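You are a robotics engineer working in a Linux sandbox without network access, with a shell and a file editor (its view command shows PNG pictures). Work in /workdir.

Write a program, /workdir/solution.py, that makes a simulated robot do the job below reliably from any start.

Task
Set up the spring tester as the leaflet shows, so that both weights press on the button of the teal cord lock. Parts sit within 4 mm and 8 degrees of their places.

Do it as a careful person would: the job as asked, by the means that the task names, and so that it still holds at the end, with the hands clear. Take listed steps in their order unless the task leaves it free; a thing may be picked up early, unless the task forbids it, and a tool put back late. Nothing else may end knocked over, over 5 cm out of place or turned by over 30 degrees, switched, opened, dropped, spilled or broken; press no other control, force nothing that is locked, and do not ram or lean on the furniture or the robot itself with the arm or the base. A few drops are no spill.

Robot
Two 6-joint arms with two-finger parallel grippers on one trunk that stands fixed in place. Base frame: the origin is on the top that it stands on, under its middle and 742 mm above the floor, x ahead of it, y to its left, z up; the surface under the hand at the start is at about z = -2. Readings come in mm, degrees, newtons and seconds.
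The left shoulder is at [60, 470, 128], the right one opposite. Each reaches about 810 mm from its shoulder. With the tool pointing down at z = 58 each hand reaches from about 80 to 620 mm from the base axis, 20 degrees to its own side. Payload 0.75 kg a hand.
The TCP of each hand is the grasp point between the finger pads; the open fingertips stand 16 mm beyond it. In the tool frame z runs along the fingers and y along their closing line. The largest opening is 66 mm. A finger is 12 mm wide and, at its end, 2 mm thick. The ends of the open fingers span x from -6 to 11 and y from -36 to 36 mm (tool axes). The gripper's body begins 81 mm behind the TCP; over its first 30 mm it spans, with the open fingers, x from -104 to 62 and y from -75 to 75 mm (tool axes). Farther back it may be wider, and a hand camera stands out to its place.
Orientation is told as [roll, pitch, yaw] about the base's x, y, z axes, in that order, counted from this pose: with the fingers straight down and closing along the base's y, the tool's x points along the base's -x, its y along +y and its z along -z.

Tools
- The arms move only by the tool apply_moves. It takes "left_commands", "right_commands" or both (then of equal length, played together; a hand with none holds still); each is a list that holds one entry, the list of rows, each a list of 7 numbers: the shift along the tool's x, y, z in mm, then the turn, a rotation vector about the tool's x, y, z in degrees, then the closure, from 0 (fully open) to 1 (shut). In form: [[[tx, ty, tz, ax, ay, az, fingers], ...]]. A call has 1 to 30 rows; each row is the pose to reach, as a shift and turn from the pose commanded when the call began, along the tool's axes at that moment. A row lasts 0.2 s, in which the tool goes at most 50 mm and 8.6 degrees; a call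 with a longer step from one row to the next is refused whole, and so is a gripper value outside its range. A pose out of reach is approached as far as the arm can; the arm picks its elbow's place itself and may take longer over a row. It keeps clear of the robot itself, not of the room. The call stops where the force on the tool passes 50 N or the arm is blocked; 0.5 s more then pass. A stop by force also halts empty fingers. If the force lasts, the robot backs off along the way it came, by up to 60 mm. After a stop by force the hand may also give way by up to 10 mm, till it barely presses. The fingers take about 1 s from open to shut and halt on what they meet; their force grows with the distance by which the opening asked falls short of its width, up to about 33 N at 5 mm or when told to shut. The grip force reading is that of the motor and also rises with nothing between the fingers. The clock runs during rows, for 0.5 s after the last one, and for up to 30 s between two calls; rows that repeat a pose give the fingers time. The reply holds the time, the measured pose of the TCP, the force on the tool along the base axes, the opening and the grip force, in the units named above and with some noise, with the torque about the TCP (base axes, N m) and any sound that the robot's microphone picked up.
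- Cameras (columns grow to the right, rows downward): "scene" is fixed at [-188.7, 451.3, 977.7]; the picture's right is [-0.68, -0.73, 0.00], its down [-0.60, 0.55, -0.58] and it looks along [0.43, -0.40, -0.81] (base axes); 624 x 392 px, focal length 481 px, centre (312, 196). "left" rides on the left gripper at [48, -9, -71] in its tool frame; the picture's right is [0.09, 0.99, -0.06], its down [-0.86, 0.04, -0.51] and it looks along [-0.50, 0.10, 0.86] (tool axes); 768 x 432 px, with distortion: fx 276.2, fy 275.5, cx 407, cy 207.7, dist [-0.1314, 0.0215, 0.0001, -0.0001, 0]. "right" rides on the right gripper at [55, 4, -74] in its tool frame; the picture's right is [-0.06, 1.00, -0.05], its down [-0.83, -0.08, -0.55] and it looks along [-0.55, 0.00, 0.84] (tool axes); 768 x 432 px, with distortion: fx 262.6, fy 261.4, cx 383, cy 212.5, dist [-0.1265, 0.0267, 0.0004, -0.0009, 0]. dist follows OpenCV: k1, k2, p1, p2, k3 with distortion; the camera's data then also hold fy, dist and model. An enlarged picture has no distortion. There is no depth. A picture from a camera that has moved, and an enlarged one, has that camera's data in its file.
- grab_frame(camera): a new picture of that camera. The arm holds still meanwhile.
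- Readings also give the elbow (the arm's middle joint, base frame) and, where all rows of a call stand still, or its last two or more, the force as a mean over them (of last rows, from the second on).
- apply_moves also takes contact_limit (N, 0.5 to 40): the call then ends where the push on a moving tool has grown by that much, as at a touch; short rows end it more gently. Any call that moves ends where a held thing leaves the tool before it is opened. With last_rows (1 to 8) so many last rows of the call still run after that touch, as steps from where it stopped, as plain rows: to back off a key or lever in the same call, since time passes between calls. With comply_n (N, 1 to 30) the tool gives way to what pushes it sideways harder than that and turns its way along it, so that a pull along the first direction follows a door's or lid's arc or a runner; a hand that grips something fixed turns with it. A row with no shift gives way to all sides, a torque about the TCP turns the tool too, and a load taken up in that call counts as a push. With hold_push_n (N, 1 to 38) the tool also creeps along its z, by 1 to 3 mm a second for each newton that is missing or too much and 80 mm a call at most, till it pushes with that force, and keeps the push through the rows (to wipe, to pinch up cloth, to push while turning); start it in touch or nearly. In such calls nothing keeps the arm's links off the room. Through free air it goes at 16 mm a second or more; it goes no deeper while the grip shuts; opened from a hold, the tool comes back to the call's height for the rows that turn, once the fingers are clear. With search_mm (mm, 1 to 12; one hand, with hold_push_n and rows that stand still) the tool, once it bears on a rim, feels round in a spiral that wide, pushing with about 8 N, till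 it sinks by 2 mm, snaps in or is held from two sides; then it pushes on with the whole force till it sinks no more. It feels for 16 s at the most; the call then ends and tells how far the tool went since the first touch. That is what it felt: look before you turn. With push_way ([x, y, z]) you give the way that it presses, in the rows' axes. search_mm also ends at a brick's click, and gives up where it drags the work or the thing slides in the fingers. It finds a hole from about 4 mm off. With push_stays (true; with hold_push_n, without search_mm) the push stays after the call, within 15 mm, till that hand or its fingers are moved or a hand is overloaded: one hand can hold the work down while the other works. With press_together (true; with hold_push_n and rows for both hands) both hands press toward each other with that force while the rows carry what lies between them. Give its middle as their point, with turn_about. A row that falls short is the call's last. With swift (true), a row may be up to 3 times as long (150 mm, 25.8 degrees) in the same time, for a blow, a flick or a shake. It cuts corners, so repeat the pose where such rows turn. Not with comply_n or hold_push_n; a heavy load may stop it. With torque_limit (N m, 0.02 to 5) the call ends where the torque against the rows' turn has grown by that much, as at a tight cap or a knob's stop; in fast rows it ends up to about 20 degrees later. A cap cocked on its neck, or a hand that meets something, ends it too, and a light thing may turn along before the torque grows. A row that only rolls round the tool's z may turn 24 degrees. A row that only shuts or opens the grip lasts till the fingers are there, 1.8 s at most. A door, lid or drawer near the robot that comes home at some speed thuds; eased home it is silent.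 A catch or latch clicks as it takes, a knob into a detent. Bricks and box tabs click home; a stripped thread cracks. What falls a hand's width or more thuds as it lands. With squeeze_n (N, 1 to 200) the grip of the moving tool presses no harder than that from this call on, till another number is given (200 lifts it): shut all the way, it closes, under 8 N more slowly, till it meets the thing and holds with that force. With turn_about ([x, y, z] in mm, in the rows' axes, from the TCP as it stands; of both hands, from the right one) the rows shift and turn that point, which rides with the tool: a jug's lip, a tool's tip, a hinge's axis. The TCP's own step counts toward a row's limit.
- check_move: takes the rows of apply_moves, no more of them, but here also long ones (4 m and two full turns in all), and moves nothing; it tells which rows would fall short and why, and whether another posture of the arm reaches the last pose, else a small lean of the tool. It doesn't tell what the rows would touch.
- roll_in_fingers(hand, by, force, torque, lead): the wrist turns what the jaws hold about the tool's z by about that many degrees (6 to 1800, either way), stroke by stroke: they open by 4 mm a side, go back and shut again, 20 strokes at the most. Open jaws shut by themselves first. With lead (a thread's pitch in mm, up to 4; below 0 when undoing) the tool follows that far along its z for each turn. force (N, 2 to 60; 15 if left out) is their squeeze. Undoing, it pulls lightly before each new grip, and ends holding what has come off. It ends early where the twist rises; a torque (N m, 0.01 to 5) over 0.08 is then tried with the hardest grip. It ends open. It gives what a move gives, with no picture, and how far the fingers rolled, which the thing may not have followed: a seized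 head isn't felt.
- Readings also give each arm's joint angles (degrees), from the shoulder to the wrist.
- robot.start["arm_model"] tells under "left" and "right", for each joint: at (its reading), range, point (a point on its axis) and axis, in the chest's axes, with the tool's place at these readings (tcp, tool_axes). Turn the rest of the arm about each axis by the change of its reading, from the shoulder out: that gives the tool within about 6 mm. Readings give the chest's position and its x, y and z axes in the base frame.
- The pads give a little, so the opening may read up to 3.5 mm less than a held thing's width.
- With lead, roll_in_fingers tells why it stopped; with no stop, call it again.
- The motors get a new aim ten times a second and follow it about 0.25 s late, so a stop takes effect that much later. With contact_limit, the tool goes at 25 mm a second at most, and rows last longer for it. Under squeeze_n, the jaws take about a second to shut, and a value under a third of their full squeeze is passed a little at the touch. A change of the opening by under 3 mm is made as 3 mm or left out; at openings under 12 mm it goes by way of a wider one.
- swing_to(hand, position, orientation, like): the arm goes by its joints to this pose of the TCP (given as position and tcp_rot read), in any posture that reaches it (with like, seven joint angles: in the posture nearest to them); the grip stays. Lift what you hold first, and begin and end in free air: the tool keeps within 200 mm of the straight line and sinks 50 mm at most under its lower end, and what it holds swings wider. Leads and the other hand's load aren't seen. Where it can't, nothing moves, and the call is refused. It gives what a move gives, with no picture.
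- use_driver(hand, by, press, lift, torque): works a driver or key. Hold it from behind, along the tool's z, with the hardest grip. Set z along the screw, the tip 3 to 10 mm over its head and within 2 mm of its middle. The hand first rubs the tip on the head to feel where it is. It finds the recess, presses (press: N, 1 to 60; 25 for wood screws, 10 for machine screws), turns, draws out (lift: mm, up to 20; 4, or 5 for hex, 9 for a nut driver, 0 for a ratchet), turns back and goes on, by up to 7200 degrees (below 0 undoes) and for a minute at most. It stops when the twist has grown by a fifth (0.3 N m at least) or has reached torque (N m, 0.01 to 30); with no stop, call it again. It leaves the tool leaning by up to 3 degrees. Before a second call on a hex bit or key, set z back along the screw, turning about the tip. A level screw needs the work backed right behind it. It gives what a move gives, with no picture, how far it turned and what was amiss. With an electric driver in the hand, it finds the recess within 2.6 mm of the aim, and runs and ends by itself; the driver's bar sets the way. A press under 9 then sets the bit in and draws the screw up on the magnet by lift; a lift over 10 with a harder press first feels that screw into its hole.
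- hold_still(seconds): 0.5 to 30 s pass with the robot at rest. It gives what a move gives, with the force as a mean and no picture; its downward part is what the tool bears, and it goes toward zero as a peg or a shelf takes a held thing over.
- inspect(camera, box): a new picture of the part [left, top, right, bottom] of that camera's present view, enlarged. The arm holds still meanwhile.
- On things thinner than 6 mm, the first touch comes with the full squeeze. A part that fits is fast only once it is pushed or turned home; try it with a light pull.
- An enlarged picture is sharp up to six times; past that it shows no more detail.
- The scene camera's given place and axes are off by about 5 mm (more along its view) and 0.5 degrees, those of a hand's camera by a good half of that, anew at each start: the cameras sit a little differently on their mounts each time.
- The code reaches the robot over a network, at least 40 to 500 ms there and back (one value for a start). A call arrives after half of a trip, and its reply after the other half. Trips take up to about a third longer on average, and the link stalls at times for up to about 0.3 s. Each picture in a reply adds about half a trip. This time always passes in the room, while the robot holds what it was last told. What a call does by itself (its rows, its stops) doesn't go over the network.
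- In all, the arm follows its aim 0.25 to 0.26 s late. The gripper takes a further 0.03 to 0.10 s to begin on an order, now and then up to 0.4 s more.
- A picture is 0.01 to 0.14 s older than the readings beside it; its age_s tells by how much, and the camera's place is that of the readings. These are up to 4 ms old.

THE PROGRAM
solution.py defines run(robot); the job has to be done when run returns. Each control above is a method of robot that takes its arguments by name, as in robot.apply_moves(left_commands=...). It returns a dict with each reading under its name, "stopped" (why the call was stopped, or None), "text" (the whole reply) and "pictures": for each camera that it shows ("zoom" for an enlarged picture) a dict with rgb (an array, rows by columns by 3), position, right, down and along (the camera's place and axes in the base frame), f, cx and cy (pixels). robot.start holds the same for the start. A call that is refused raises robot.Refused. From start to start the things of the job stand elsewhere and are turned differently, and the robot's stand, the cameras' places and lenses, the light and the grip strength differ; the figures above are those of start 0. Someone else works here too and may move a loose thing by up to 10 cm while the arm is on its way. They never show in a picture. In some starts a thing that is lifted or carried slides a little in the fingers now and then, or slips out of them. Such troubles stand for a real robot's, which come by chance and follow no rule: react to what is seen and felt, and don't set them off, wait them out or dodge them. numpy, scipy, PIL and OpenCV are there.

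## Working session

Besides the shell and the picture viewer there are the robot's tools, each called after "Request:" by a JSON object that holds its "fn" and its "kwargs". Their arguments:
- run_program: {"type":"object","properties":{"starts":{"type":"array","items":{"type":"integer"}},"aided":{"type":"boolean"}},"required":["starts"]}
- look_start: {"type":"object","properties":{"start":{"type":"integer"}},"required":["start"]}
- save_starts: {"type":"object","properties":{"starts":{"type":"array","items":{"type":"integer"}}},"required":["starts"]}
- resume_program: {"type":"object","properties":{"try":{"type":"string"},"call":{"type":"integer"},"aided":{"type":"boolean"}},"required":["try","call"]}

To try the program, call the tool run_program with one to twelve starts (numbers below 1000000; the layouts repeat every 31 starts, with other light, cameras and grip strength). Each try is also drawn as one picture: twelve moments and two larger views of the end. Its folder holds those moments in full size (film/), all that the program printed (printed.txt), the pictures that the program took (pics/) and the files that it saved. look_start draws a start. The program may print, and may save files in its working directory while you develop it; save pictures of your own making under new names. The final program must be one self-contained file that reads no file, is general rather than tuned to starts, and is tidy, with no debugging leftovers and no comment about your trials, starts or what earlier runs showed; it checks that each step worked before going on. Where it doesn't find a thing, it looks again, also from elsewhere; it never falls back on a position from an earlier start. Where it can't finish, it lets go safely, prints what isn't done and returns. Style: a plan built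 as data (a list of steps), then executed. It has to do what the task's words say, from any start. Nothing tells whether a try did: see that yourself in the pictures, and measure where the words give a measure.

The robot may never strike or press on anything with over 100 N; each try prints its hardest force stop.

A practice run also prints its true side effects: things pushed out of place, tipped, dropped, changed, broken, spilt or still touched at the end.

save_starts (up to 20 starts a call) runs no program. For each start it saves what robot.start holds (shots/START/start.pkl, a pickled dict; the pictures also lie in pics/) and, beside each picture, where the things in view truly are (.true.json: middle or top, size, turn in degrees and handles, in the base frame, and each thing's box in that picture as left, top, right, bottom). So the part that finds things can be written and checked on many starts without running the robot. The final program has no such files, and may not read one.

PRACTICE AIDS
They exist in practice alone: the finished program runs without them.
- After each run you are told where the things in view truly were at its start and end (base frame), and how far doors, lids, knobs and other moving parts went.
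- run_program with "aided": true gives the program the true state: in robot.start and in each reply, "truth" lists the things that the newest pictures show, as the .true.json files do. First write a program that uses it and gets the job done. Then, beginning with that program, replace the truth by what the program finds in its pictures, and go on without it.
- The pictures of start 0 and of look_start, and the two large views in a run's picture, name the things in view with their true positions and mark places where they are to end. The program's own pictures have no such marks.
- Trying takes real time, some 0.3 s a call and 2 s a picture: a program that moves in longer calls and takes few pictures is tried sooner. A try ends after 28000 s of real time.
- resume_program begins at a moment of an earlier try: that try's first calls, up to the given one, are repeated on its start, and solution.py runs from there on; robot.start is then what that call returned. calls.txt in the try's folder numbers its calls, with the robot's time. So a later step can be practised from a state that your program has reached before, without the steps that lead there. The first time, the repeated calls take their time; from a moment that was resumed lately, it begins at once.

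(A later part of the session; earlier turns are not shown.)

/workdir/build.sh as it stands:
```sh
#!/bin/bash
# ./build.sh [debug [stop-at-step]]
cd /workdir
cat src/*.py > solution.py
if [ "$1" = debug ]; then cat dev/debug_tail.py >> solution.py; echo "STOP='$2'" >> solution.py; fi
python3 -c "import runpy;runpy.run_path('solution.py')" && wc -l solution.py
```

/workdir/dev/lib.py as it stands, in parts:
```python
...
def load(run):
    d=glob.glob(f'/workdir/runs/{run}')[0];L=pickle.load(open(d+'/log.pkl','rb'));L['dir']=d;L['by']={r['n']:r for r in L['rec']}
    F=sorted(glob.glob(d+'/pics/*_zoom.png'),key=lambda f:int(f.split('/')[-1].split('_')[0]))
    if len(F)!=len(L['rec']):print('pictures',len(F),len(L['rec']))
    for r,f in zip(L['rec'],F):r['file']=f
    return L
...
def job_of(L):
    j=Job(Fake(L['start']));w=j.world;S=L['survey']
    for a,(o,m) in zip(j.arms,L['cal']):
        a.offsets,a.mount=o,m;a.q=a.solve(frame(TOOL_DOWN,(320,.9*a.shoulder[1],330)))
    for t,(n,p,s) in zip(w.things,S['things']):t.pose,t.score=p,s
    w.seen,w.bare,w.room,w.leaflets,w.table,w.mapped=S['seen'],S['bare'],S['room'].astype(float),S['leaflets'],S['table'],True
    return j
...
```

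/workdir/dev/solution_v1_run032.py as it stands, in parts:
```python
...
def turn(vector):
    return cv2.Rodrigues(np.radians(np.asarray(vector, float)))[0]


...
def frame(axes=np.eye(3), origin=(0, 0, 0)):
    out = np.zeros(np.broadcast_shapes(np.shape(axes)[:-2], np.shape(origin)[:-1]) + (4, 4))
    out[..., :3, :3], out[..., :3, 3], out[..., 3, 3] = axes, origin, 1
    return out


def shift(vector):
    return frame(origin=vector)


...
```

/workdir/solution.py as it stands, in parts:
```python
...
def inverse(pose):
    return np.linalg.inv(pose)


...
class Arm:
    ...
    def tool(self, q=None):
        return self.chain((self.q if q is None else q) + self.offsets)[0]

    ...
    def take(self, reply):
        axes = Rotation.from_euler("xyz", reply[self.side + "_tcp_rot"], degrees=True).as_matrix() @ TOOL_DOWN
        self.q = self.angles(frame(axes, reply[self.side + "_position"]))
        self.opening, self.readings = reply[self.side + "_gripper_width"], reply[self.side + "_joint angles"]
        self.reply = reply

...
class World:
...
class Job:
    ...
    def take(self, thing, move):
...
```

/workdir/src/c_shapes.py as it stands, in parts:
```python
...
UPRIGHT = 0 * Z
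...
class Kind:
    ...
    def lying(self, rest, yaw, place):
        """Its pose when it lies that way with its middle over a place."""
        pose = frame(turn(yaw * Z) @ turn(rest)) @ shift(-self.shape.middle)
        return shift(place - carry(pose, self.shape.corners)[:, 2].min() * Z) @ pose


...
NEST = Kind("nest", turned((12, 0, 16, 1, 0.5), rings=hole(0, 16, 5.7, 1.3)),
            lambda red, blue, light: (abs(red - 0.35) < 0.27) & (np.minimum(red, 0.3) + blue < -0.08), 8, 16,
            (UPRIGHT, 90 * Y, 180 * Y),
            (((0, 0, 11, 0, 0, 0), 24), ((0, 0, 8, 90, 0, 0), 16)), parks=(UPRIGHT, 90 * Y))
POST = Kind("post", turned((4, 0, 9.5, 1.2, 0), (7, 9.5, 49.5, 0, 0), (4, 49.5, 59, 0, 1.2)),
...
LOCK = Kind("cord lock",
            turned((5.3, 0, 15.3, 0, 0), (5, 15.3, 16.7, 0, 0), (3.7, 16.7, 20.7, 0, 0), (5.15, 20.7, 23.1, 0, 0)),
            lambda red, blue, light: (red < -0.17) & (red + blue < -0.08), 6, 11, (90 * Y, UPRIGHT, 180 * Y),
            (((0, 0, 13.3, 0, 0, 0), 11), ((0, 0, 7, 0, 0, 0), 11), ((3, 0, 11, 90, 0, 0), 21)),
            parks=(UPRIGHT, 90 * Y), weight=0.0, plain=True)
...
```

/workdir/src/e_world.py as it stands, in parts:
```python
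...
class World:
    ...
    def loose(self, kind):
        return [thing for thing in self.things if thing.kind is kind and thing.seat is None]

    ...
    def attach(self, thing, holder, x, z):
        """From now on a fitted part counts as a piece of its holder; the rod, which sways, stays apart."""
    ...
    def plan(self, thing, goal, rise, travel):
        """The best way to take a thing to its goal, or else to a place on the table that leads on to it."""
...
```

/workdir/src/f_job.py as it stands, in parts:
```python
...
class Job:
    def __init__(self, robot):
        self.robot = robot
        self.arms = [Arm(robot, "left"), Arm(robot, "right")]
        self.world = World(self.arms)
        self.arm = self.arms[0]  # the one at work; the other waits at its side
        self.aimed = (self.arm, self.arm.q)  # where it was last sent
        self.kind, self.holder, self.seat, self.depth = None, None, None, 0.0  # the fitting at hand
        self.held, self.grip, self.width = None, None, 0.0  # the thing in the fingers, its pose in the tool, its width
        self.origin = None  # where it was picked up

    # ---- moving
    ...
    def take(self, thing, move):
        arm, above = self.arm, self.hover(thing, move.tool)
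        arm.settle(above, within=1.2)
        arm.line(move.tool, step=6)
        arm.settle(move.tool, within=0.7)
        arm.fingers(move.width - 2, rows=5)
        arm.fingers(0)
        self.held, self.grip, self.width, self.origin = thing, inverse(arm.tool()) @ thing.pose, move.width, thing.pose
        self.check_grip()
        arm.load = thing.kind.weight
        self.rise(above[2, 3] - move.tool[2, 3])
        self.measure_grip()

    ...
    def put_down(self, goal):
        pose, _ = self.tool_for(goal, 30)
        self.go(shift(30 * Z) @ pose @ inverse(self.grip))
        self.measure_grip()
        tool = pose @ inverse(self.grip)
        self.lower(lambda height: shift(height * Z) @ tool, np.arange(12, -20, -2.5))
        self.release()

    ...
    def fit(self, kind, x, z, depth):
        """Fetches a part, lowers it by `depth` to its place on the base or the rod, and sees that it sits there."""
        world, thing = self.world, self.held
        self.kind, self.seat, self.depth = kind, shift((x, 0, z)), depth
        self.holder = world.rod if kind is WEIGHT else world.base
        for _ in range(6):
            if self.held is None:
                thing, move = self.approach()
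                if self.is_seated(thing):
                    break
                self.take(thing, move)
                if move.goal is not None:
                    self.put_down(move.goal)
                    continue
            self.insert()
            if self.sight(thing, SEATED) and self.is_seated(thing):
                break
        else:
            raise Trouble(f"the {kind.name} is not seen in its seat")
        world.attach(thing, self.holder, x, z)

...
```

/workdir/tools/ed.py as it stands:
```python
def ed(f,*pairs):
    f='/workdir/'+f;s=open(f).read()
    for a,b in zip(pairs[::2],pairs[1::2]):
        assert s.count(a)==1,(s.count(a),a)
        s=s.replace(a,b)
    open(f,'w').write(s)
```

```bash
cd /workdir; awk '/STEP nest/,/STEP lay/' runs/042_start25/debug.txt | grep -v "^   line\|settle" | head -50; grep LEAF runs/042_start25/debug.txt
```

```text
STEP nest into the base's pocket call 142 t 310.0 cpu 65
  plan nest right 1.0 lean 8.0 [ 89. -74. 117.  -6.  42.  13.] None 0.5 s
  go 143 left [320. 423. 330.] [-12. -94.  74.   1. 108. -12.] off [-0.2  0.9  1.5]
  go 145 right [  76. -143.   47.] [ 89. -78. 115.  -6.  47.  13.] off [ 0.5 -0.2  0.3]
   sight 148 nest True 0.77 [-1.03 -2.56  1.55 -0.49  0.12  0.04] at [  74.4 -146.9    4. ] z[ 0. -0.  1.]
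  plan nest right 0.6 lean 8.0 [ 89. -75. 117.  -6.  42.  13.] None 0.5 s
   grip 156 4 0.74 [-1.28 -0.9   0.04  0.14  0.01 -0.07] 22.6 at [  76.4 -146.9   30.4] z[-0.  0.  1.]
   !! 157 stopped in row 17 (right hand): the held thing left the tool; the commanded pose is now the measured one []
  TROUBLE 157 the right arm stopped: stopped in row 17 (right hand): the held thing left the tool; the commanded pose is now the measured one
   sync 158 right [-0.02 -0.29 -0.01] 0.9000000000000341
  SEEK nest
  go 162 right [251. -34. 261.] [ 66. -60.  47.  -0.  96. -22.] off [0.2 0.9 0.1]
   examine 165 nest 0.44 at [211.5   3.4  12.6] z[ 0.01 -0.    1.  ]
   examine 166 nest 0.36 at [211.7   3.   12.9] z[-0.    0.02  1.  ]
   examine 167 nest 0.64 at [211.9   2.1  16.4] z[-0.01 -0.01 -1.  ]
  plan nest left inf lean 44.0 [ -78.   -4.   -0.   14.  135. -161.] None 14.8 s
  TROUBLE 167 no hand can get at the nest
  SEEK nest
  go 168 right [134. -23. 261.] [ 84. -66.  56.  -8.  93.  24.] off [-0.8 -0.9  1.2]
   examine 171 nest 0.48 at [211.6   3.7  16.7] z[-0. -0.  1.]
   examine 172 nest 0.47 at [211.3   3.4  17.6] z[0.   0.01 1.  ]
   examine 173 nest 0.56 at [211.5   3.6  17.4] z[-0.01 -0.   -1.  ]
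  go 174 right [248. -91. 261.] [ 60. -65.  55.   5. 103. -87.] off [1.6 1.5 0.3]
   examine 177 nest 0.5 at [211.4   3.8  13.3] z[-0.01  0.01  1.  ]
   examine 178 nest 0.47 at [211.9   3.2  14.7] z[-0.01 -0.01  1.  ]
   examine 179 nest 0.64 at [212.3   2.5  17. ] z[ 0.01 -0.02 -1.  ]
  plan nest left inf lean 44.0 [ -78.   -4.   -0.   15.  135. -162.] None 13.9 s
  TROUBLE 179 no hand can get at the nest
  SEEK nest
  go 180 right [134. -23. 261.] [ 84. -66.  56.  -8.  93.  24.] off [-0.4 -0.8 -0.4]
   examine 183 nest 0.47 at [211.5   3.7  16.9] z[0. 0. 1.]
   examine 184 nest 0.46 at [211.1   3.3  17.9] z[0.   0.01 1.  ]
   examine 185 nest 0.56 at [211.4   3.6  17.3] z[-0.01 -0.01 -1.  ]
  go 186 right [260. -57. 274.] [ 61. -55.  38.   6. 110.  96.] off [ 1.  -0.5 -0.5]
   examine 189 nest 0.39 at [212.3   2.9  12.4] z[-0.  0.  1.]
   examine 190 nest 0.38 at [212.2   2.6  16. ] z[ 0. -0.  1.]
  go 191 right [209. -23. 261.] [ 74. -62.  50.  -7.  94.  15.] off [-1.3 -0.2 -0.4]
   examine 194 nest 0.48 at [212.1   2.   17. ] z[ 0.02 -0.01  1.  ]
   examine 195 nest 0.46 at [211.9   1.6  18.2] z[ 0.02 -0.01  1.  ]
   examine 196 nest 0.57 at [212.1   2.5  16.3] z[ 0.   -0.02 -1.  ]
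  go 197 right [ 134. -223.  261.] [  77. -103.   97.   -7.   90.   18.] off [0.9 1.1 0.6]
   examine 200 nest 0.56 at [210.2   3.3  15.4] z[-0.   -0.01  1.  ]
   examine 201 nest 0.53 at [209.9   2.6  16.1] z[ 0.   -0.01  1.  ]
   examine 202 nest 0.55 at [209.7   2.4  16.4] z[-0.   -0.01  1.  ]
  go 204 right [196.  58. 253.] [  80.  -60.   53.  -15.   71. -157.] off [ 0.4 -0.   0.7]
   examine 207 nest 0.42 at [214.1   2.5  12.1] z[-0.  0.  1.]
   examine 208 nest 0.37 at [214.    2.9  14.2] z[ 0. -0.  1.]
   examine 209 nest 0.63 at [213.5   3.2  16.7] z[ 0.02 -0.01 -1.  ]
  plan nest left inf lean 45.0 [ -78.   -4.   -0.   16.  135. -161.] None 14.4 s
  TROUBLE 209 no hand can get at the nest
  LEAFLETS [array([456., 135.,  -5.,   0.,   0.,  -6.]), array([ 474., -597.,   -5.,    0.,    0.,   30.])]
```

View /workdir/runs/042_start25/film.png

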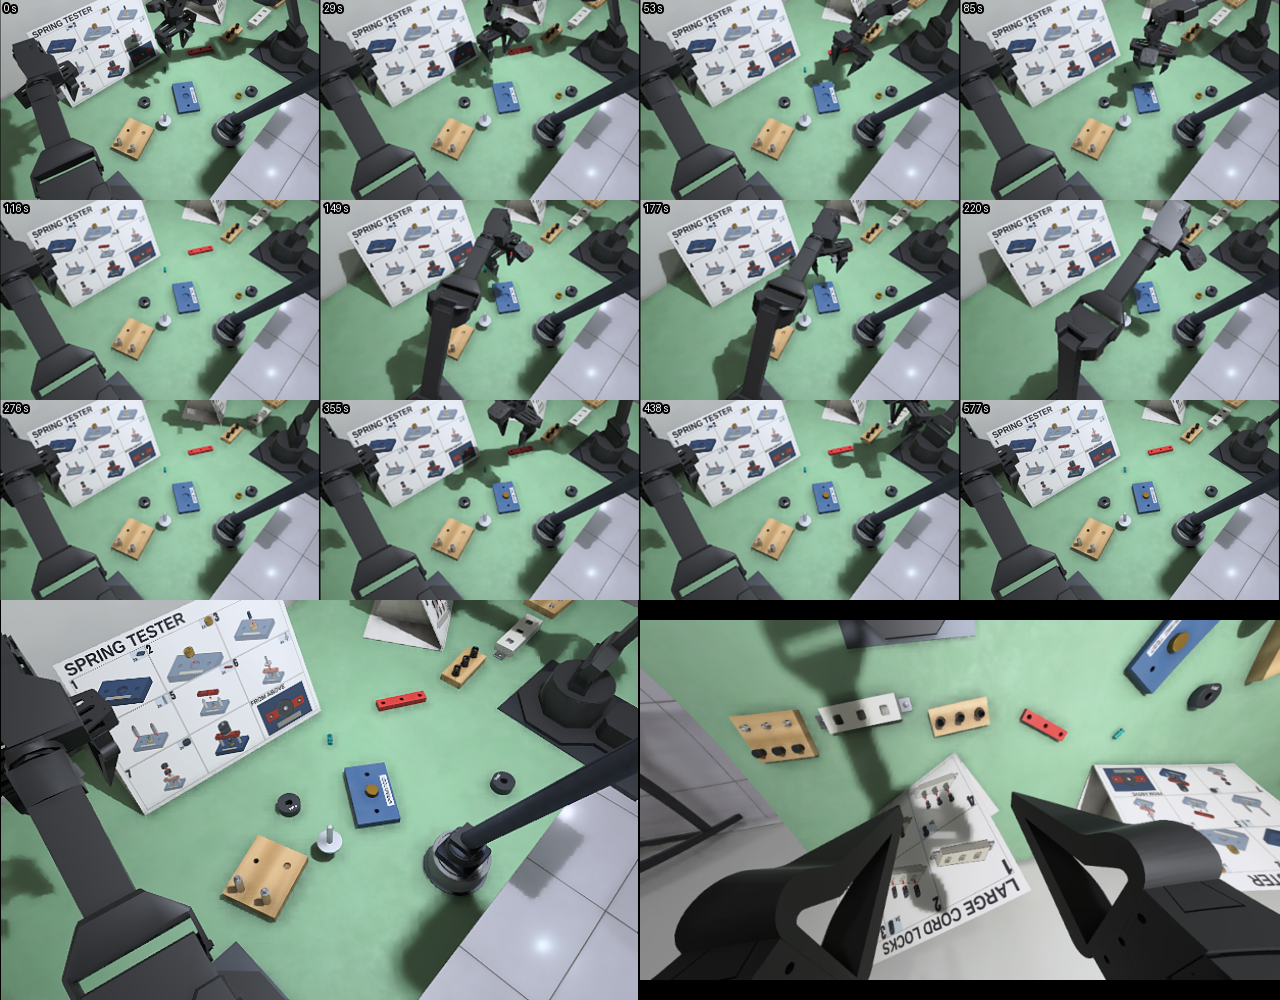

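```bash
cd /workdir && cat > /tmp/e3.py <<'EOF'
exec(open('/workdir/tools/ed.py').read())
ed('src/c_shapes.py',
'''            (((0, 0, 11, 0, 0, 0), 24), ((0, 0, 8, 90, 0, 0), 16)), parks=(UPRIGHT, 90 * Y))''',
'''            (((0, 0, 11, 0, 0, 0), 24), ((0, 0, 8, 90, 0, 0), 16), ((0, 0, 5, 0, 0, 0), 24)), parks=(UPRIGHT, 90 * Y))''')
EOF
python3 /tmp/e3.py; cat > dev/t24.py <<'EOF'
exec(open('/workdir/dev/lib.py').read())
for run in sys.argv[1:]:
    L=load(run)
    def chain(j,t,goal,rise,name):
        w=j.world;out=[]
        for _ in range(5):
            m=w.plan(t,goal,rise,.002);out.append((m.arm.side[0],round(float(m.cost),1)))
            if m.goal is None or not np.isfinite(m.cost):break
            t.pose=m.goal
        print(run,name,out,flush=True)
    j=job_of(L);w=j.world;w.workers=j.arms;B=w.base.pose
    t=w.loose(NEST)[0];t.pose=B@shift(28*Z)@frame(turn(180*Y));chain(j,t,B@shift(12*Z),21,'nest inverted in pocket')
    t.pose=B@NEST.lying(90*Y,30,(0,0,15));chain(j,t,B@shift(12*Z),21,'nest on side in pocket')
    t.pose=B@NEST.lying(25*Y,30,(3,0,12));chain(j,t,B@shift(12*Z),21,'nest tilted in pocket')
    w.attach(t,w.base,0,12)
    t=w.loose(LOCK)[0];t.pose=B@shift(43*Z)@frame(turn(180*Y));chain(j,t,B@shift(20*Z),23,'lock inverted in nest')
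    t.pose=B@LOCK.lying(90*Y,90,(18,0,18));chain(j,t,B@shift(20*Z),23,'lock against nest')
EOF
python3 dev/t24.py 042_start25 & python3 dev/t24.py 042_start1013; wait; ./build.sh debug; sed -n 155,162p runs/042_start25/calls.txt
```

```text
042_start25 nest inverted in pocket [('l', 14.9), ('r', 6.7), ('r', 0.9)]
042_start1013 nest inverted in pocket [('l', 14.8), ('r', 6.6), ('l', 1.0)]
042_start25 nest on side in pocket [('r', 6.7)]
042_start25 nest tilted in pocket [('l', 1.9)]
042_start1013 nest on side in pocket [('l', 6.8), ('l', 1.0)]
042_start1013 nest tilted in pocket [('l', 1.7)]
042_start25 lock inverted in nest [('r', 13.8), ('r', 6.9), ('r', 0.9)]
042_start1013 lock inverted in nest [('l', 13.9), ('r', 7.0), ('l', 1.0)]
042_start25 lock against nest [('l', 17.0), ('r', 6.8), ('r', 0.9)]
042_start1013 lock against nest [('l', 17.1), ('r', 6.8), ('l', 1.0)]
1553 solution.py
155 340.2 s hold_still
156 340.4 s inspect
157 345.4 s apply_moves
158 346.3 s swing_to
159 347.9 s apply_moves
160 350.6 s apply_moves
161 352.1 s apply_moves
162 354.9 s apply_moves
```

```bash
cd /workdir && cat > dev/resume_tail.py <<'EOF'
_ji=Job.__init__
def _jinit(job,robot):
    now=robot.r.start
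    robot.start=pickle.load(open(RESUME+'/log.pkl','rb'))['start']
    _ji(job,robot)
    for a in job.arms:a.take(now);a.closure=1-min(a.opening/66,1)
Job.__init__=_jinit
EOF
./build.sh debug; cat dev/resume_tail.py >> solution.py; echo "RESUME='/workdir/runs/042_start25'" >> solution.py
```

```text
1553 solution.py
```

Request:
{"fn": "resume_program", "kwargs": {"try": "042_start25", "call": 160}}

```text
start 25: the program ran to its end; ended at 1428 s after 562 calls; force stops 0; side effects: none; picture: runs/043_start25/film.png
truly, at the start (base frame, mm): tester base middle [204.0, -1.0, 7.0], turned -35.0 degrees; brass nest middle [66.0, -151.0, 6.0], turned -121.0 degrees; cord lock middle [359.0, -44.0, 3.0], turned -43.0 degrees; tester post middle [177.0, 286.0, 40.0], turned 0.0 degrees; tester post middle [224.0, 303.0, 40.0], turned 117.0 degrees; guide bridge middle [323.0, -226.0, 5.0], turned -119.0 degrees; push rod middle [177.0, 139.0, 43.0], turned -26.0 degrees; ring weight middle [44.0, -201.0, 7.0], turned 98.0 degrees; ring weight middle [296.0, 127.0, 7.0], turned -98.0 degrees; teal lock button middle [351.0, -37.0, 3.0], slid to -0.0 (shut 0.0, open 4.0); tester rack middle [215.0, 255.0, 9.0], turned -70.0 degrees; leaflet middle [543.0, 114.0, 130.0], turned -96.0 degrees; large lock barrel middle [286.0, -365.0, 23.0], turned -59.0 degrees; large lock barrel middle [290.0, -403.0, 23.0], turned -119.0 degrees; barrel rack middle [290.0, -403.0, 7.0], turned -84.0 degrees
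truly, at the end (base frame, mm): tester base middle [203.0, 1.0, 7.0], turned -35.0 degrees; brass nest middle [203.0, 1.0, 18.0], turned 112.0 degrees; cord lock middle [203.0, 1.0, 25.0], turned -20.0 degrees; tester post middle [238.0, -23.0, 36.0], turned 0.0 degrees; tester post middle [169.0, 25.0, 36.0], turned 93.0 degrees; guide bridge middle [203.0, 1.0, 63.0], turned -35.0 degrees; push rod middle [203.0, 2.0, 84.0], turned -31.0 degrees; ring weight middle [202.0, 3.0, 107.0], turned 83.0 degrees; ring weight middle [202.0, 2.0, 89.0], turned -117.0 degrees; large lock barrel middle [294.0, -441.0, 23.0], turned -74.0 degrees; large lock barrel middle [290.0, -403.0, 23.0], turned -119.0 degrees; large lock barrel middle [286.0, -365.0, 23.0], turned -59.0 degrees; barrel rack middle [290.0, -403.0, 7.0], turned -84.0 degrees; leaflet middle [550.0, -551.0, 130.0], turned -59.0 degrees; tester rack middle [215.0, 257.0, 9.0], turned -71.0 degrees; leaflet middle [543.0, 114.0, 130.0], turned -96.0 degrees
truly, parts that move: teal lock button slides from 0 (shut) to 4 (open) mm: -0 at the start, -0 to 1.3 on the way, 1.3 at the end
The spring tester is set up.
```

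```bash
cd /workdir; awk '/STEP nest/,/STEP cord/' runs/043_start25/debug.txt | grep -v "^   line\|settle" | cut -c1-170 | head -40; echo ------1056; awk '/STEP cord/,/STEP first post/' runs/042_start1056/debug.txt | grep -v "^   line" | cut -c1-170; echo -----1013;  awk '/STEP bridge/,/STEP push/' runs/042_start1013/debug.txt | grep -v "^   line" | cut -c1-170
```

```text
STEP nest into the base's pocket call 138 t 639.1 cpu 62
  plan nest left 13.7 lean -45.0 [-90. -30.  51.  39.  91.  53.] (array([ 216.34, -150.34,    7.46]), array([ 0.71, -0.71,  0.  ])) 17.8 s
  go 140 left [201.  -5.  55.] [-90. -33.  51.  39.  94.  55.] off [-1.8  0.7  2.3]
   sight 142 nest True 0.7 [ 1.91  1.45 -0.32  0.21  0.15 -0.05] at [213.3   2.8  16.4] z[-0.   -0.01 -1.  ]
   sight 143 base True 0.81 [ 0.01 -0.1   0.88  0.52  0.69  0.19] at [212.7   3.2   5.3] z[ 0.01 -0.01  1.  ]
  plan nest left 15.0 lean -45.0 [-90. -30.  52.  39.  91.  53.] (array([ 216.34, -150.34,    7.46]), array([ 0.71, -0.71,  0.  ])) 16.8 s
   grip 151 4 0.71 [-0.14 -0.36 -0.24  0.62  0.09  0.62] 22.6 at [212.4   4.3  41.7] z[-0.01  0.01 -1.  ]
  go 153 left [ 214. -148.   50.] [-86. -37.  59.  46.  38. -71.] off [-1.   0.1  0.2]
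   grip 155 4 0.77 [ 0.13 -0.01  0.21 -0.04  2.95 -0.04] 22.6 at [ 221.3 -156.2   37.6] z[ 0.71 -0.71 -0.05]
  plan nest right 6.7 lean -37.0 [ 42. -63. 111.  42.  59.  56.] (array([ 294.  , -120.  ,   -4.54]), array([0., 0., 1.])) 17.3 s
  go 167 left [320. 423. 330.] [-12. -94.  74.   1. 108. -12.] off [-0.2  0.2  0.3]
  go 169 right [ 232. -168.   52.] [ 42. -68. 110.  38.  63.  62.] off [-0.3 -2.4 -0.4]
   sight 171 nest True 0.67 [-5.55 -1.56  1.2   0.3   0.29 -0.94] at [ 217.  -159.2    9.2] z[ 0.69 -0.72  0.  ]
  plan nest right 6.3 lean -37.0 [ 42. -64. 113.  43.  58.  56.] (array([ 294.  , -120.  ,   -4.54]), array([0., 0., 1.])) 18.2 s
   grip 179 4 0.65 [-0.05 -0.68 -0.11 -0.07  0.33  0.08] 22.9 at [ 216.1 -160.4   41.9] z[ 0.69 -0.72 -0.  ]
  go 181 right [ 303. -123.   48.] [  39.  -38.   67.   35.  100. -133.] off [-0.1  0.2 -1.4]
   grip 183 4 0.82 [-0.05 -0.05  0.04 -0.01 -0.21  0.01] 22.9 at [ 293.9 -119.8   32. ] z[-0.  0.  1.]
  plan nest right 1.1 lean 8.0 [ 55. -58.  92.   4.  56. -69.] None 0.7 s
  go 194 right [ 294. -118.   50.] [ 55. -61.  90.   4.  61. -68.] off [-0.5 -1.5  0.7]
   sight 196 nest True 0.77 [-0.91 -0.4  -0.08 -0.43  0.01  0.  ] at [ 293.2 -118.9    4.6] z[ 0. -0.  1.]
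  plan nest right 0.7 lean 8.0 [ 55. -59.  93.   3.  54. -53.] None 0.7 s
  go 197 right [ 293. -118.   49.] [ 55. -61.  91.   2.  58. -52.] off [ 0.1  0.3 -0.3]
   sight 199 nest True 0.79 [ 0.05 -0.31 -0.36 -0.27  0.07  0.01] at [ 293.3 -119.2    4.2] z[0. 0. 1.]
  plan nest right 0.8 lean 7.0 [ 55. -58.  93.   3.  54. -53.] None 0.6 s
   grip 206 4 0.72 [-0.9  -0.35 -0.18 -0.05 -0.06  0.  ] 22.6 at [ 293.6 -117.5   30.1] z[0. 0. 1.]
  go 207 right [212.   5.  54.] [ 72. -50.  72.   1.  64. -30.] off [-0.8 -0.1 -1.5]
   sight 210 base True 0.78 [ 0.71  0.39 -0.46 -0.64 -0.44 -0.29] at [213.4   3.6   4.9] z[0. 0. 1.]
   grip 211 4 0.76 [ 0.03  0.01 -0.02 -0.13  0.06  0.02] 22.6 at [212.1   3.6  36.1] z[ 0.02 -0.01  1.  ]
   sight 216 base True 0.79 [-0.08 -0.2   0.17 -0.03 -0.02  0.06] at [213.3   3.4   5. ] z[0. 0. 1.]
   grip 217 4 0.77 [ 0.04 -0.01 -0.07  0.03 -0.   -0.  ] 22.6 at [212.7   4.   26.6] z[0.01 0.   1.  ]
   sight 234 base True 0.79 [ 0.   -0.38 -0.12  0.01 -0.01 -0.14] at [213.3   3.    4.9] z[0. 0. 1.]
   sight 235 nest True 0.75 [-0.06 -0.57  0.44 -0.18 -0.13  0.  ] at [213.3   2.5  16.4] z[0.   0.01 1.  ]
STEP cord lock into the nest, button up call 235 t 878.0 cpu 140
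------1056
STEP cord lock into the nest, button up call 184 t 354.8 cpu 70
  plan cord lock right 9.5 lean -30.0 [  64.  -60.  108.  -57.   23. -125.] (array([366.  , 132.  ,  -3.84]), array([0., 0., 1.])) 19.4 s
  go 186 left [320. 423. 330.] [-12. -93.  75.   1. 107.  -6.] off [ 0.7 -1.6 -0.9]
  go 189 right [314. -95.  39.] [  64.  -64.  107.  -49.   26. -134.] off [ 1.5 -1.5  0.8]
   sight 191 cord lock True 0.35 [ 0.32  1.13  0.88  0.05 -0.04 -0.84] at [325.8 -82.8   1.9] z[-0.6  -0.8  -0.02]
  plan cord lock right 8.3 lean -30.0 [  65.  -60.  107.  -57.   24. -124.] (array([366.  , 132.  ,  -3.84]), array([0., 0., 1.])) 18.6 s
   settle 3 [ 0.54 -0.64 -0.07] [ 0.05  0.15 -0.22]
   settle 6 [1.77 1.62 2.95] [ 0.26 -0.17  0.07]
  TROUBLE 206 the cord lock can't be made out in the fingers
  go 209 right [189. -62.  59.] [  54.  -37.   68.   42.  100. -132.] off [-0.2 -1.6 -3.3]
   sight 211 base True 0.64 [-0.21  0.76  0.77 -0.19 -0.17 -0.29] at [174.1 -59.7   6.5] z[-0.01  0.    1.  ]
   grip 212 4 0.54 [ 0.67  0.81 -0.14  0.39 -1.86 -0.81] 9.5 at [174.3 -63.4  44.5] z[ 0.03 -0.01  1.  ]
   sight 216 base True 0.66 [-0.21 -0.18  0.02 -0.03  0.02  0.09] at [173.9 -59.9   6.5] z[-0.01  0.    1.  ]
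   grip 217 4 0.57 [ 0.07  0.14 -0.1   0.12  0.2  -0.2 ] 9.5 at [173.2 -59.4  37.2] z[-0.01  0.    1.  ]
   settle 7 [-0.33 -0.34 -0.06] [-0.04  0.08 -0.06]
   wiggle 230 [-0.4   0.17  1.2 ] [-3.4, -4.0, 0.2]
   wiggle 232 [-0.68  0.38  0.9 ] [4.8, 5.2, 2.2]
  TROUBLE 234 the cord lock caught on the rim
  go 236 right [183. -70.  61.] [  50.  -58.  105.   67.   64. -126.] off [-0.9  0.5 -0.1]
   sight 238 base True 0.68 [ 0.42 -0.62 -0.9  -0.29 -0.07 -0.19] at [174.3 -60.6   5.6] z[-0.01  0.01  1.  ]
   grip 239 4 0.61 [-0.06 -0.09  0.11  0.06  1.03 -0.07] 9.5 at [172.8 -59.3  48.4] z[-0.02  0.02  1.  ]
   sight 243 base True 0.63 [-0.23  0.07  0.44  0.01  0.06  0.17] at [174.1 -60.5   6. ] z[-0.01  0.01  1.  ]
   grip 244 4 0.58 [ 0.01  0.01 -0.04 -0.    0.36 -0.02] 9.5 at [174.5 -59.9  36.4] z[-0.02  0.01  1.  ]
   settle 2 [-0.34  0.11  0.26] [-0.07  0.07  0.05]
   wiggle 252 [-0.37 -0.47  1.5 ] [-2.1, -0.7, 1.4]
   wiggle 254 [-0.33 -0.46  1.2 ] [-0.7, -2.0, 0.5]
  TROUBLE 256 the cord lock caught on the rim
  go 259 right [  87. -138.   45.] [ 69. -66. 106.  29.  66.  55.] off [ 0.8 -0.7  0.2]
   grip 261 67 0.45 [ 0.33  0.13 -0.55  0.06 -5.15 -0.07] 9.5 at [  75.6 -138.6   32.2] z[1.   0.   0.09]
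  plan cord lock right 6.5 lean -30.0 [ 69. -62. 107.  30.  62.  50.] (array([366.  , 132.  ,  -3.84]), array([0., 0., 1.])) 17.7 s
  go 272 right [  90. -137.   41.] [ 69. -65. 106.  29.  66.  53.] off [ 0.3 -0.9 -1.2]
   sight 274 cord lock True 0.48 [-1.03  1.32 -1.47 -0.   -0.06 -0.7 ] at [  73.3 -135.9    1.3] z[ 1.   -0.01 -0.01]
  plan cord lock right 6.7 lean -30.0 [ 69. -61. 107.  30.  61.  51.] (array([366.  , 132.  ,  -3.84]), array([0., 0., 1.])) 17.8 s
   settle 1 [-0.37 -0.24  0.3 ] [-0.23 -0.   -0.1 ]
   settle 0 [ 0.02 -0.34 -0.27] [-0.1   0.27  0.13]
   grip 281 4 0.48 [ 0.03 -1.17 -0.31 -0.01 -1.36 -0.  ] 10.3 at [  73.  -138.2   27.6] z[ 1.   -0.01  0.02]
   sync 284 right [ 0.  -0.1 -0. ] 0.7999999999999545
  go 284 right [357. 127.  49.] [ 75. -30.  57. -73.  40.  95.] off [-0.9 -1.8 -5.1]
   grip 286 4 0.71 [-0.01  0.06  0.07 -0.01  1.13  0.02] 10.3 at [364.9 130.1  28.9] z[0.03 0.01 1.  ]
  plan cord lock left 0.9 lean 7.0 [-49. -55.  87.   2.  50.   0.] None 0.8 s
  go 298 right [ 320. -423.  330.] [ 11. -93.  75.  -3. 110.  13.] off [-0.9  0.7  0.3]
  go 300 left [367. 132.  57.] [-49. -58.  85.   2.  55.   0.] off [-0.3  1.3  1.5]
   sight 302 cord lock True 0.8 [-2.45  1.59  2.34 -0.01 -0.39 -0.07] at [363.9 134.5   7.6] z[-0.01 -0.01  1.  ]
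  plan cord lock left 0.6 lean 8.0 [-49. -55.  88.   2.  50.   0.] None 0.9 s
   settle 1 [0.92 0.07 1.31] [-0.33 -0.21  0.11]
   settle 1 [-0.14 -0.19 -0.09] [ 0.15 -0.    0.01]
   grip 310 4 0.68 [ 0.41  0.82 -0.49  0.16 -0.25 -0.02] 9.9 at [363.3 135.9  39.4] z[-0.01 -0.01  1.  ]
  go 311 left [173. -62.  68.] [-79. -42.  56.   2.  68.   3.] off [-2.3 -0.4 -0.8]
   sight 313 base True 0.74 [ 0.3  -0.35 -0.49  0.32  0.24  0.34] at [174.3 -60.8   5.6] z[-0.  0.  1.]
   grip 314 4 0.7 [-0.03  0.04  0.09  0.04  0.31 -0.01] 9.9 at [171.6 -60.3  47. ] z[-0. -0.  1.]
   sight 319 base True 0.75 [ 0.31  0.2  -0.04  0.02  0.01 -0.01] at [174.7 -60.6   5.5] z[-0.  0.  1.]
   grip 320 4 0.72 [ 0.05 -0.03 -0.07  0.01 -0.18 -0.  ] 9.9 at [175.2 -59.7  36.9] z[-0.01  0.    1.  ]
   settle 3 [ 0.38 -0.09 -0.13] [ 0.02 -0.15 -0.02]
   sight 333 base True 0.78 [-0.31  0.06  0.33  0.02 -0.   -0.01] at [174.3 -60.5   5.8] z[-0.  0.  1.]
   sight 334 cord lock True 0.69 [ 0.07  0.59  0.44 -0.32 -1.13 -0.  ] at [174.4 -60.   25.3] z[-0.02  0.01  1.  ]
STEP first post into the base call 334 t 700.2 cpu 173
-----1013
STEP bridge onto the posts call 430 t 858.4 cpu 261
  plan bridge left 0.9 lean 1.0 [-81. -45.  72.   2.  63. -71.] None 0.2 s
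  go 432 left [148.  -4.  42.] [-81. -48.  70.   2.  68. -72.] off [-2.   1.1  0.1]
   sight 434 bridge True 0.81 [ 0.02  1.03  2.19  0.01  0.79 -0.08] at [145.   -2.7  -0.5] z[ 0.   -0.01  1.  ]
  plan bridge left 0.4 lean 7.0 [-84. -47.  75.  10.  60. -78.] None 0.2 s
   settle 3 [-0.44  0.27 -0.15] [0.05 0.02 0.09]
   settle 1 [-0.32 -0.44  0.25] [-0.05 -0.02  0.17]
   grip 445 4 0.72 [-0.09 -0.57  0.    0.38 -0.1  -0.12] 21.6 at [145.   -2.8  28.2] z[-0.   -0.01  1.  ]
  go 447 left [369. 211.  96.] [-38. -68.  92.  -6.  62.  66.] off [-0.7 -0.4 -0.2]
   sight 449 base True 0.93 [-0.15 -0.25  0.55  0.48  0.34 -0.03] at [369.2 211.    1.5] z[ 0. -0.  1.]
   grip 450 4 0.74 [ 0.07  0.01 -0.09  0.22  0.18 -0.07] 21.6 at [368.8 211.1  81.3] z[ 0. -0.  1.]
   sight 454 base True 0.92 [ 0.55 -0.06  0.1  -0.04  0.01  0.21] at [369.7 211.    1.6] z[ 0. -0.  1.]
   grip 455 4 0.74 [ 0.02 -0.02  0.01  0.16  0.05 -0.03] 21.6 at [368.8 210.5  72.1] z[ 0.01 -0.    1.  ]
   settle 1 [-0.    0.18  0.67] [0.13 0.18 0.02]
   wiggle 462 [ 1.9  -0.5   0.66] [6.4, -5.2, 1.7]
   wiggle 464 [ 0.79 -0.    0.63] [1.7, -0.8, -0.4]
  TROUBLE 466 the bridge caught on the rim
  go 469 left [370. 211.  97.] [ -44.  -63.   84.    8.   73. -125.] off [ 1.1  0.  -0.3]
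   sight 471 base True 0.79 [-0.68 -0.04 -0.03  0.12 -0.26 -0.21] at [369.1 211.    1.6] z[ 0.   -0.01  1.  ]
   grip 472 4 0.74 [-0.3  -0.03  1.04  0.29 -4.54  0.05] 21.6 at [371.2 211.2  80.9] z[-0.02 -0.08  1.  ]
   sight 476 base True 0.78 [-0.16 -0.23 -0.18  0.03 -0.01  0.01] at [369.  210.8   1.4] z[ 0.   -0.01  1.  ]
   grip 477 4 0.72 [-0.04  0.01 -0.01  0.05  0.01  0.  ] 21.6 at [369.4 210.1  71.7] z[ 0. -0.  1.]
   settle 1 [-0.24 -0.07  0.39] [ 0.12 -0.16  0.11]
   sight 488 base True 0.85 [-0.12 -0.14 -0.12 -0.02  0.01 -0.  ] at [368.9 210.6   1.3] z[ 0.   -0.01  1.  ]
   sight 489 bridge True 0.75 [ 0.47  0.2  -0.06 -0.22  0.05 -0.05] at [369.3 210.5  57.2] z[ 0. -0.  1.]
STEP push rod through the bridge call 489 t 960.6 cpu 263
```

```bash
cd /workdir && cat > /tmp/e4.py <<'EOF'
exec(open('/workdir/tools/ed.py').read())
ed('src/f_job.py',
'''        self.origin = None  # where it was picked up
''','''        self.origin, self.relay = None, None  # where it was picked up, and where it is to lie for a better hold
''',
'''        self.held, self.grip, self.width, self.origin = thing, inverse(arm.tool()) @ thing.pose, move.width, thing.pose
''','''        self.held, self.grip, self.width = thing, inverse(arm.tool()) @ thing.pose, move.width
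        self.origin, self.relay = thing.pose, move.goal
''',
'''                if move.goal is not None:
                    self.put_down(move.goal)
                    continue
''','''            if self.relay is not None:
                self.put_down(self.relay)
                continue
''')
EOF
python3 /tmp/e4.py; ./build.sh debug; cat >> solution.py <<'EOF'
_v=World.vantages
def _none(w,arm,points,*a):
    t,c=_v(w,arm,points,*a)
    return (t[:0],c[:0]) if arm.side=='right' and np.size(points)==3 else (t,c)
World.vantages=_none
EOF
awk 'length>120' src/*.py
```

```text
1554 solution.py
```

Request:
{"fn": "run_program", "kwargs": {"starts": [83,169], "aided": true}}

```text
start 83: the program ran to its end; ended at 894 s after 527 calls; force stops 0; side effects: none; picture: runs/044_start83/film.png
truly, at the start (base frame, mm): tester base middle [369.0, 209.0, 2.0], turned -100.0 degrees; brass nest middle [203.0, 122.0, 1.0], turned 169.0 degrees; cord lock middle [214.0, 60.0, -1.0], turned 76.0 degrees; tester post middle [329.0, 414.0, 35.0], turned 38.0 degrees; tester post middle [370.0, 443.0, 35.0], turned -156.0 degrees; guide bridge middle [143.0, -3.0, 0.0], turned 172.0 degrees; push rod middle [335.0, 68.0, 39.0], turned -57.0 degrees; ring weight middle [266.0, 156.0, 2.0], turned 43.0 degrees; ring weight middle [282.0, -20.0, 2.0], turned 66.0 degrees; teal lock button middle [212.0, 49.0, -1.0], slid to -0.0 (shut 0.0, open 4.0); tester rack middle [374.0, 395.0, 4.0], turned -54.0 degrees; leaflet middle [575.0, 91.0, 126.0], turned -99.0 degrees; large lock barrel middle [149.0, -240.0, 19.0], turned -78.0 degrees; large lock barrel middle [141.0, -278.0, 19.0], turned -138.0 degrees; barrel rack middle [141.0, -278.0,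 2.0], turned -103.0 degrees; large lock barrel middle [132.0, -315.0, 19.0], turned -93.0 degrees
truly, at the end (base frame, mm): tester base middle [369.0, 209.0, 2.0], turned -100.0 degrees; brass nest middle [370.0, 209.0, 13.0], turned -169.0 degrees; cord lock middle [370.0, 208.0, 21.0], turned 96.0 degrees; tester post middle [377.0, 250.0, 31.0], turned 24.0 degrees; tester post middle [362.0, 167.0, 31.0], turned 158.0 degrees; guide bridge middle [369.0, 209.0, 58.0], turned 80.0 degrees; push rod middle [368.0, 209.0, 80.0], turned -36.0 degrees; ring weight middle [367.0, 209.0, 102.0], turned 63.0 degrees; ring weight middle [368.0, 209.0, 84.0], turned 108.0 degrees; leaflet middle [454.0, -506.0, 126.0], turned -117.0 degrees; tester rack middle [375.0, 394.0, 4.0], turned -54.0 degrees; teal lock button middle [370.0, 208.0, 31.0], slid to 1.3 (shut 0.0, open 4.0); large lock barrel middle [149.0, -240.0, 19.0], turned -78.0 degrees; barrel rack middle [141.0, -278.0, 2.0], turned -103.0 degrees; button rack middle [159.0, -624.0, 2.0], turned -102.0 degrees
truly, parts that move: teal lock button slides from 0 (shut) to 4 (open) mm: -0 at the start, -0 to 1.3 on the way, 1.3 at the end
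The spring tester is set up.

start 169: the program ran to its end; ended at 945 s after 524 calls; force stops 0; side effects: none; picture: runs/044_start169/film.png
truly, at the start (base frame, mm): tester base middle [142.0, 212.0, -1.0], turned 163.0 degrees; brass nest middle [58.0, 273.0, -2.0], turned 68.0 degrees; cord lock middle [154.0, 67.0, -5.0], turned 168.0 degrees; tester post middle [288.0, 412.0, 32.0], turned 129.0 degrees; tester post middle [337.0, 408.0, 32.0], turned 7.0 degrees; guide bridge middle [223.0, -118.0, -3.0], turned 154.0 degrees; push rod middle [281.0, 131.0, 36.0], turned 142.0 degrees; ring weight middle [312.0, 258.0, -1.0], turned 161.0 degrees; ring weight middle [281.0, 4.0, -1.0], turned 163.0 degrees; leaflet middle [375.0, -515.0, 123.0], turned -73.0 degrees; tester rack middle [309.0, 368.0, 1.0], turned -94.0 degrees; large lock barrel middle [136.0, -278.0, 16.0], turned -92.0 degrees; barrel rack middle [119.0, -312.0, -1.0], turned -117.0 degrees; leaflet middle [538.0, 110.0, 123.0], turned -95.0 degrees
truly, at the end (base frame, mm): tester base middle [142.0, 212.0, -1.0], turned 163.0 degrees; brass nest middle [142.0, 212.0, 10.0], turned 89.0 degrees; cord lock middle [142.0, 212.0, 18.0], turned 59.0 degrees; tester post middle [102.0, 224.0, 28.0], turned -32.0 degrees; tester post middle [183.0, 199.0, 28.0], turned -35.0 degrees; guide bridge middle [143.0, 211.0, 55.0], turned -17.0 degrees; push rod middle [143.0, 211.0, 76.0], turned 49.0 degrees; ring weight middle [143.0, 212.0, 81.0], turned 150.0 degrees; ring weight middle [142.0, 211.0, 99.0], turned 161.0 degrees; leaflet middle [375.0, -515.0, 123.0], turned -73.0 degrees; tester rack middle [309.0, 368.0, 1.0], turned -94.0 degrees;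 large lock barrel middle [136.0, -278.0, 16.0], turned -92.0 degrees; barrel rack middle [119.0, -312.0, -1.0], turned -117.0 degrees; teal lock button middle [142.0, 212.0, 28.0], slid to 1.2 (shut 0.0, open 4.0)
truly, parts that move: teal lock button slides from 0 (shut) to 4 (open) mm: -0 at the start, -0 to 1.2 on the way, 1.2 at the end
The spring tester is set up.
```

```bash
cd /workdir && ./build.sh && md5sum solution.py && cp solution.py dev/solution_v2.py && awk 'length>120' solution.py; grep -n -i "truth\|debug\|pickle\|open(\|trial\|start [0-9]" solution.py; python3 -m pyflakes solution.py 2>&1 | head
```

```text
1458 solution.py
4a259e63083b3d8f3d92e9ba1bfbf40a  solution.py
python3.13: No module named pyflakes
```

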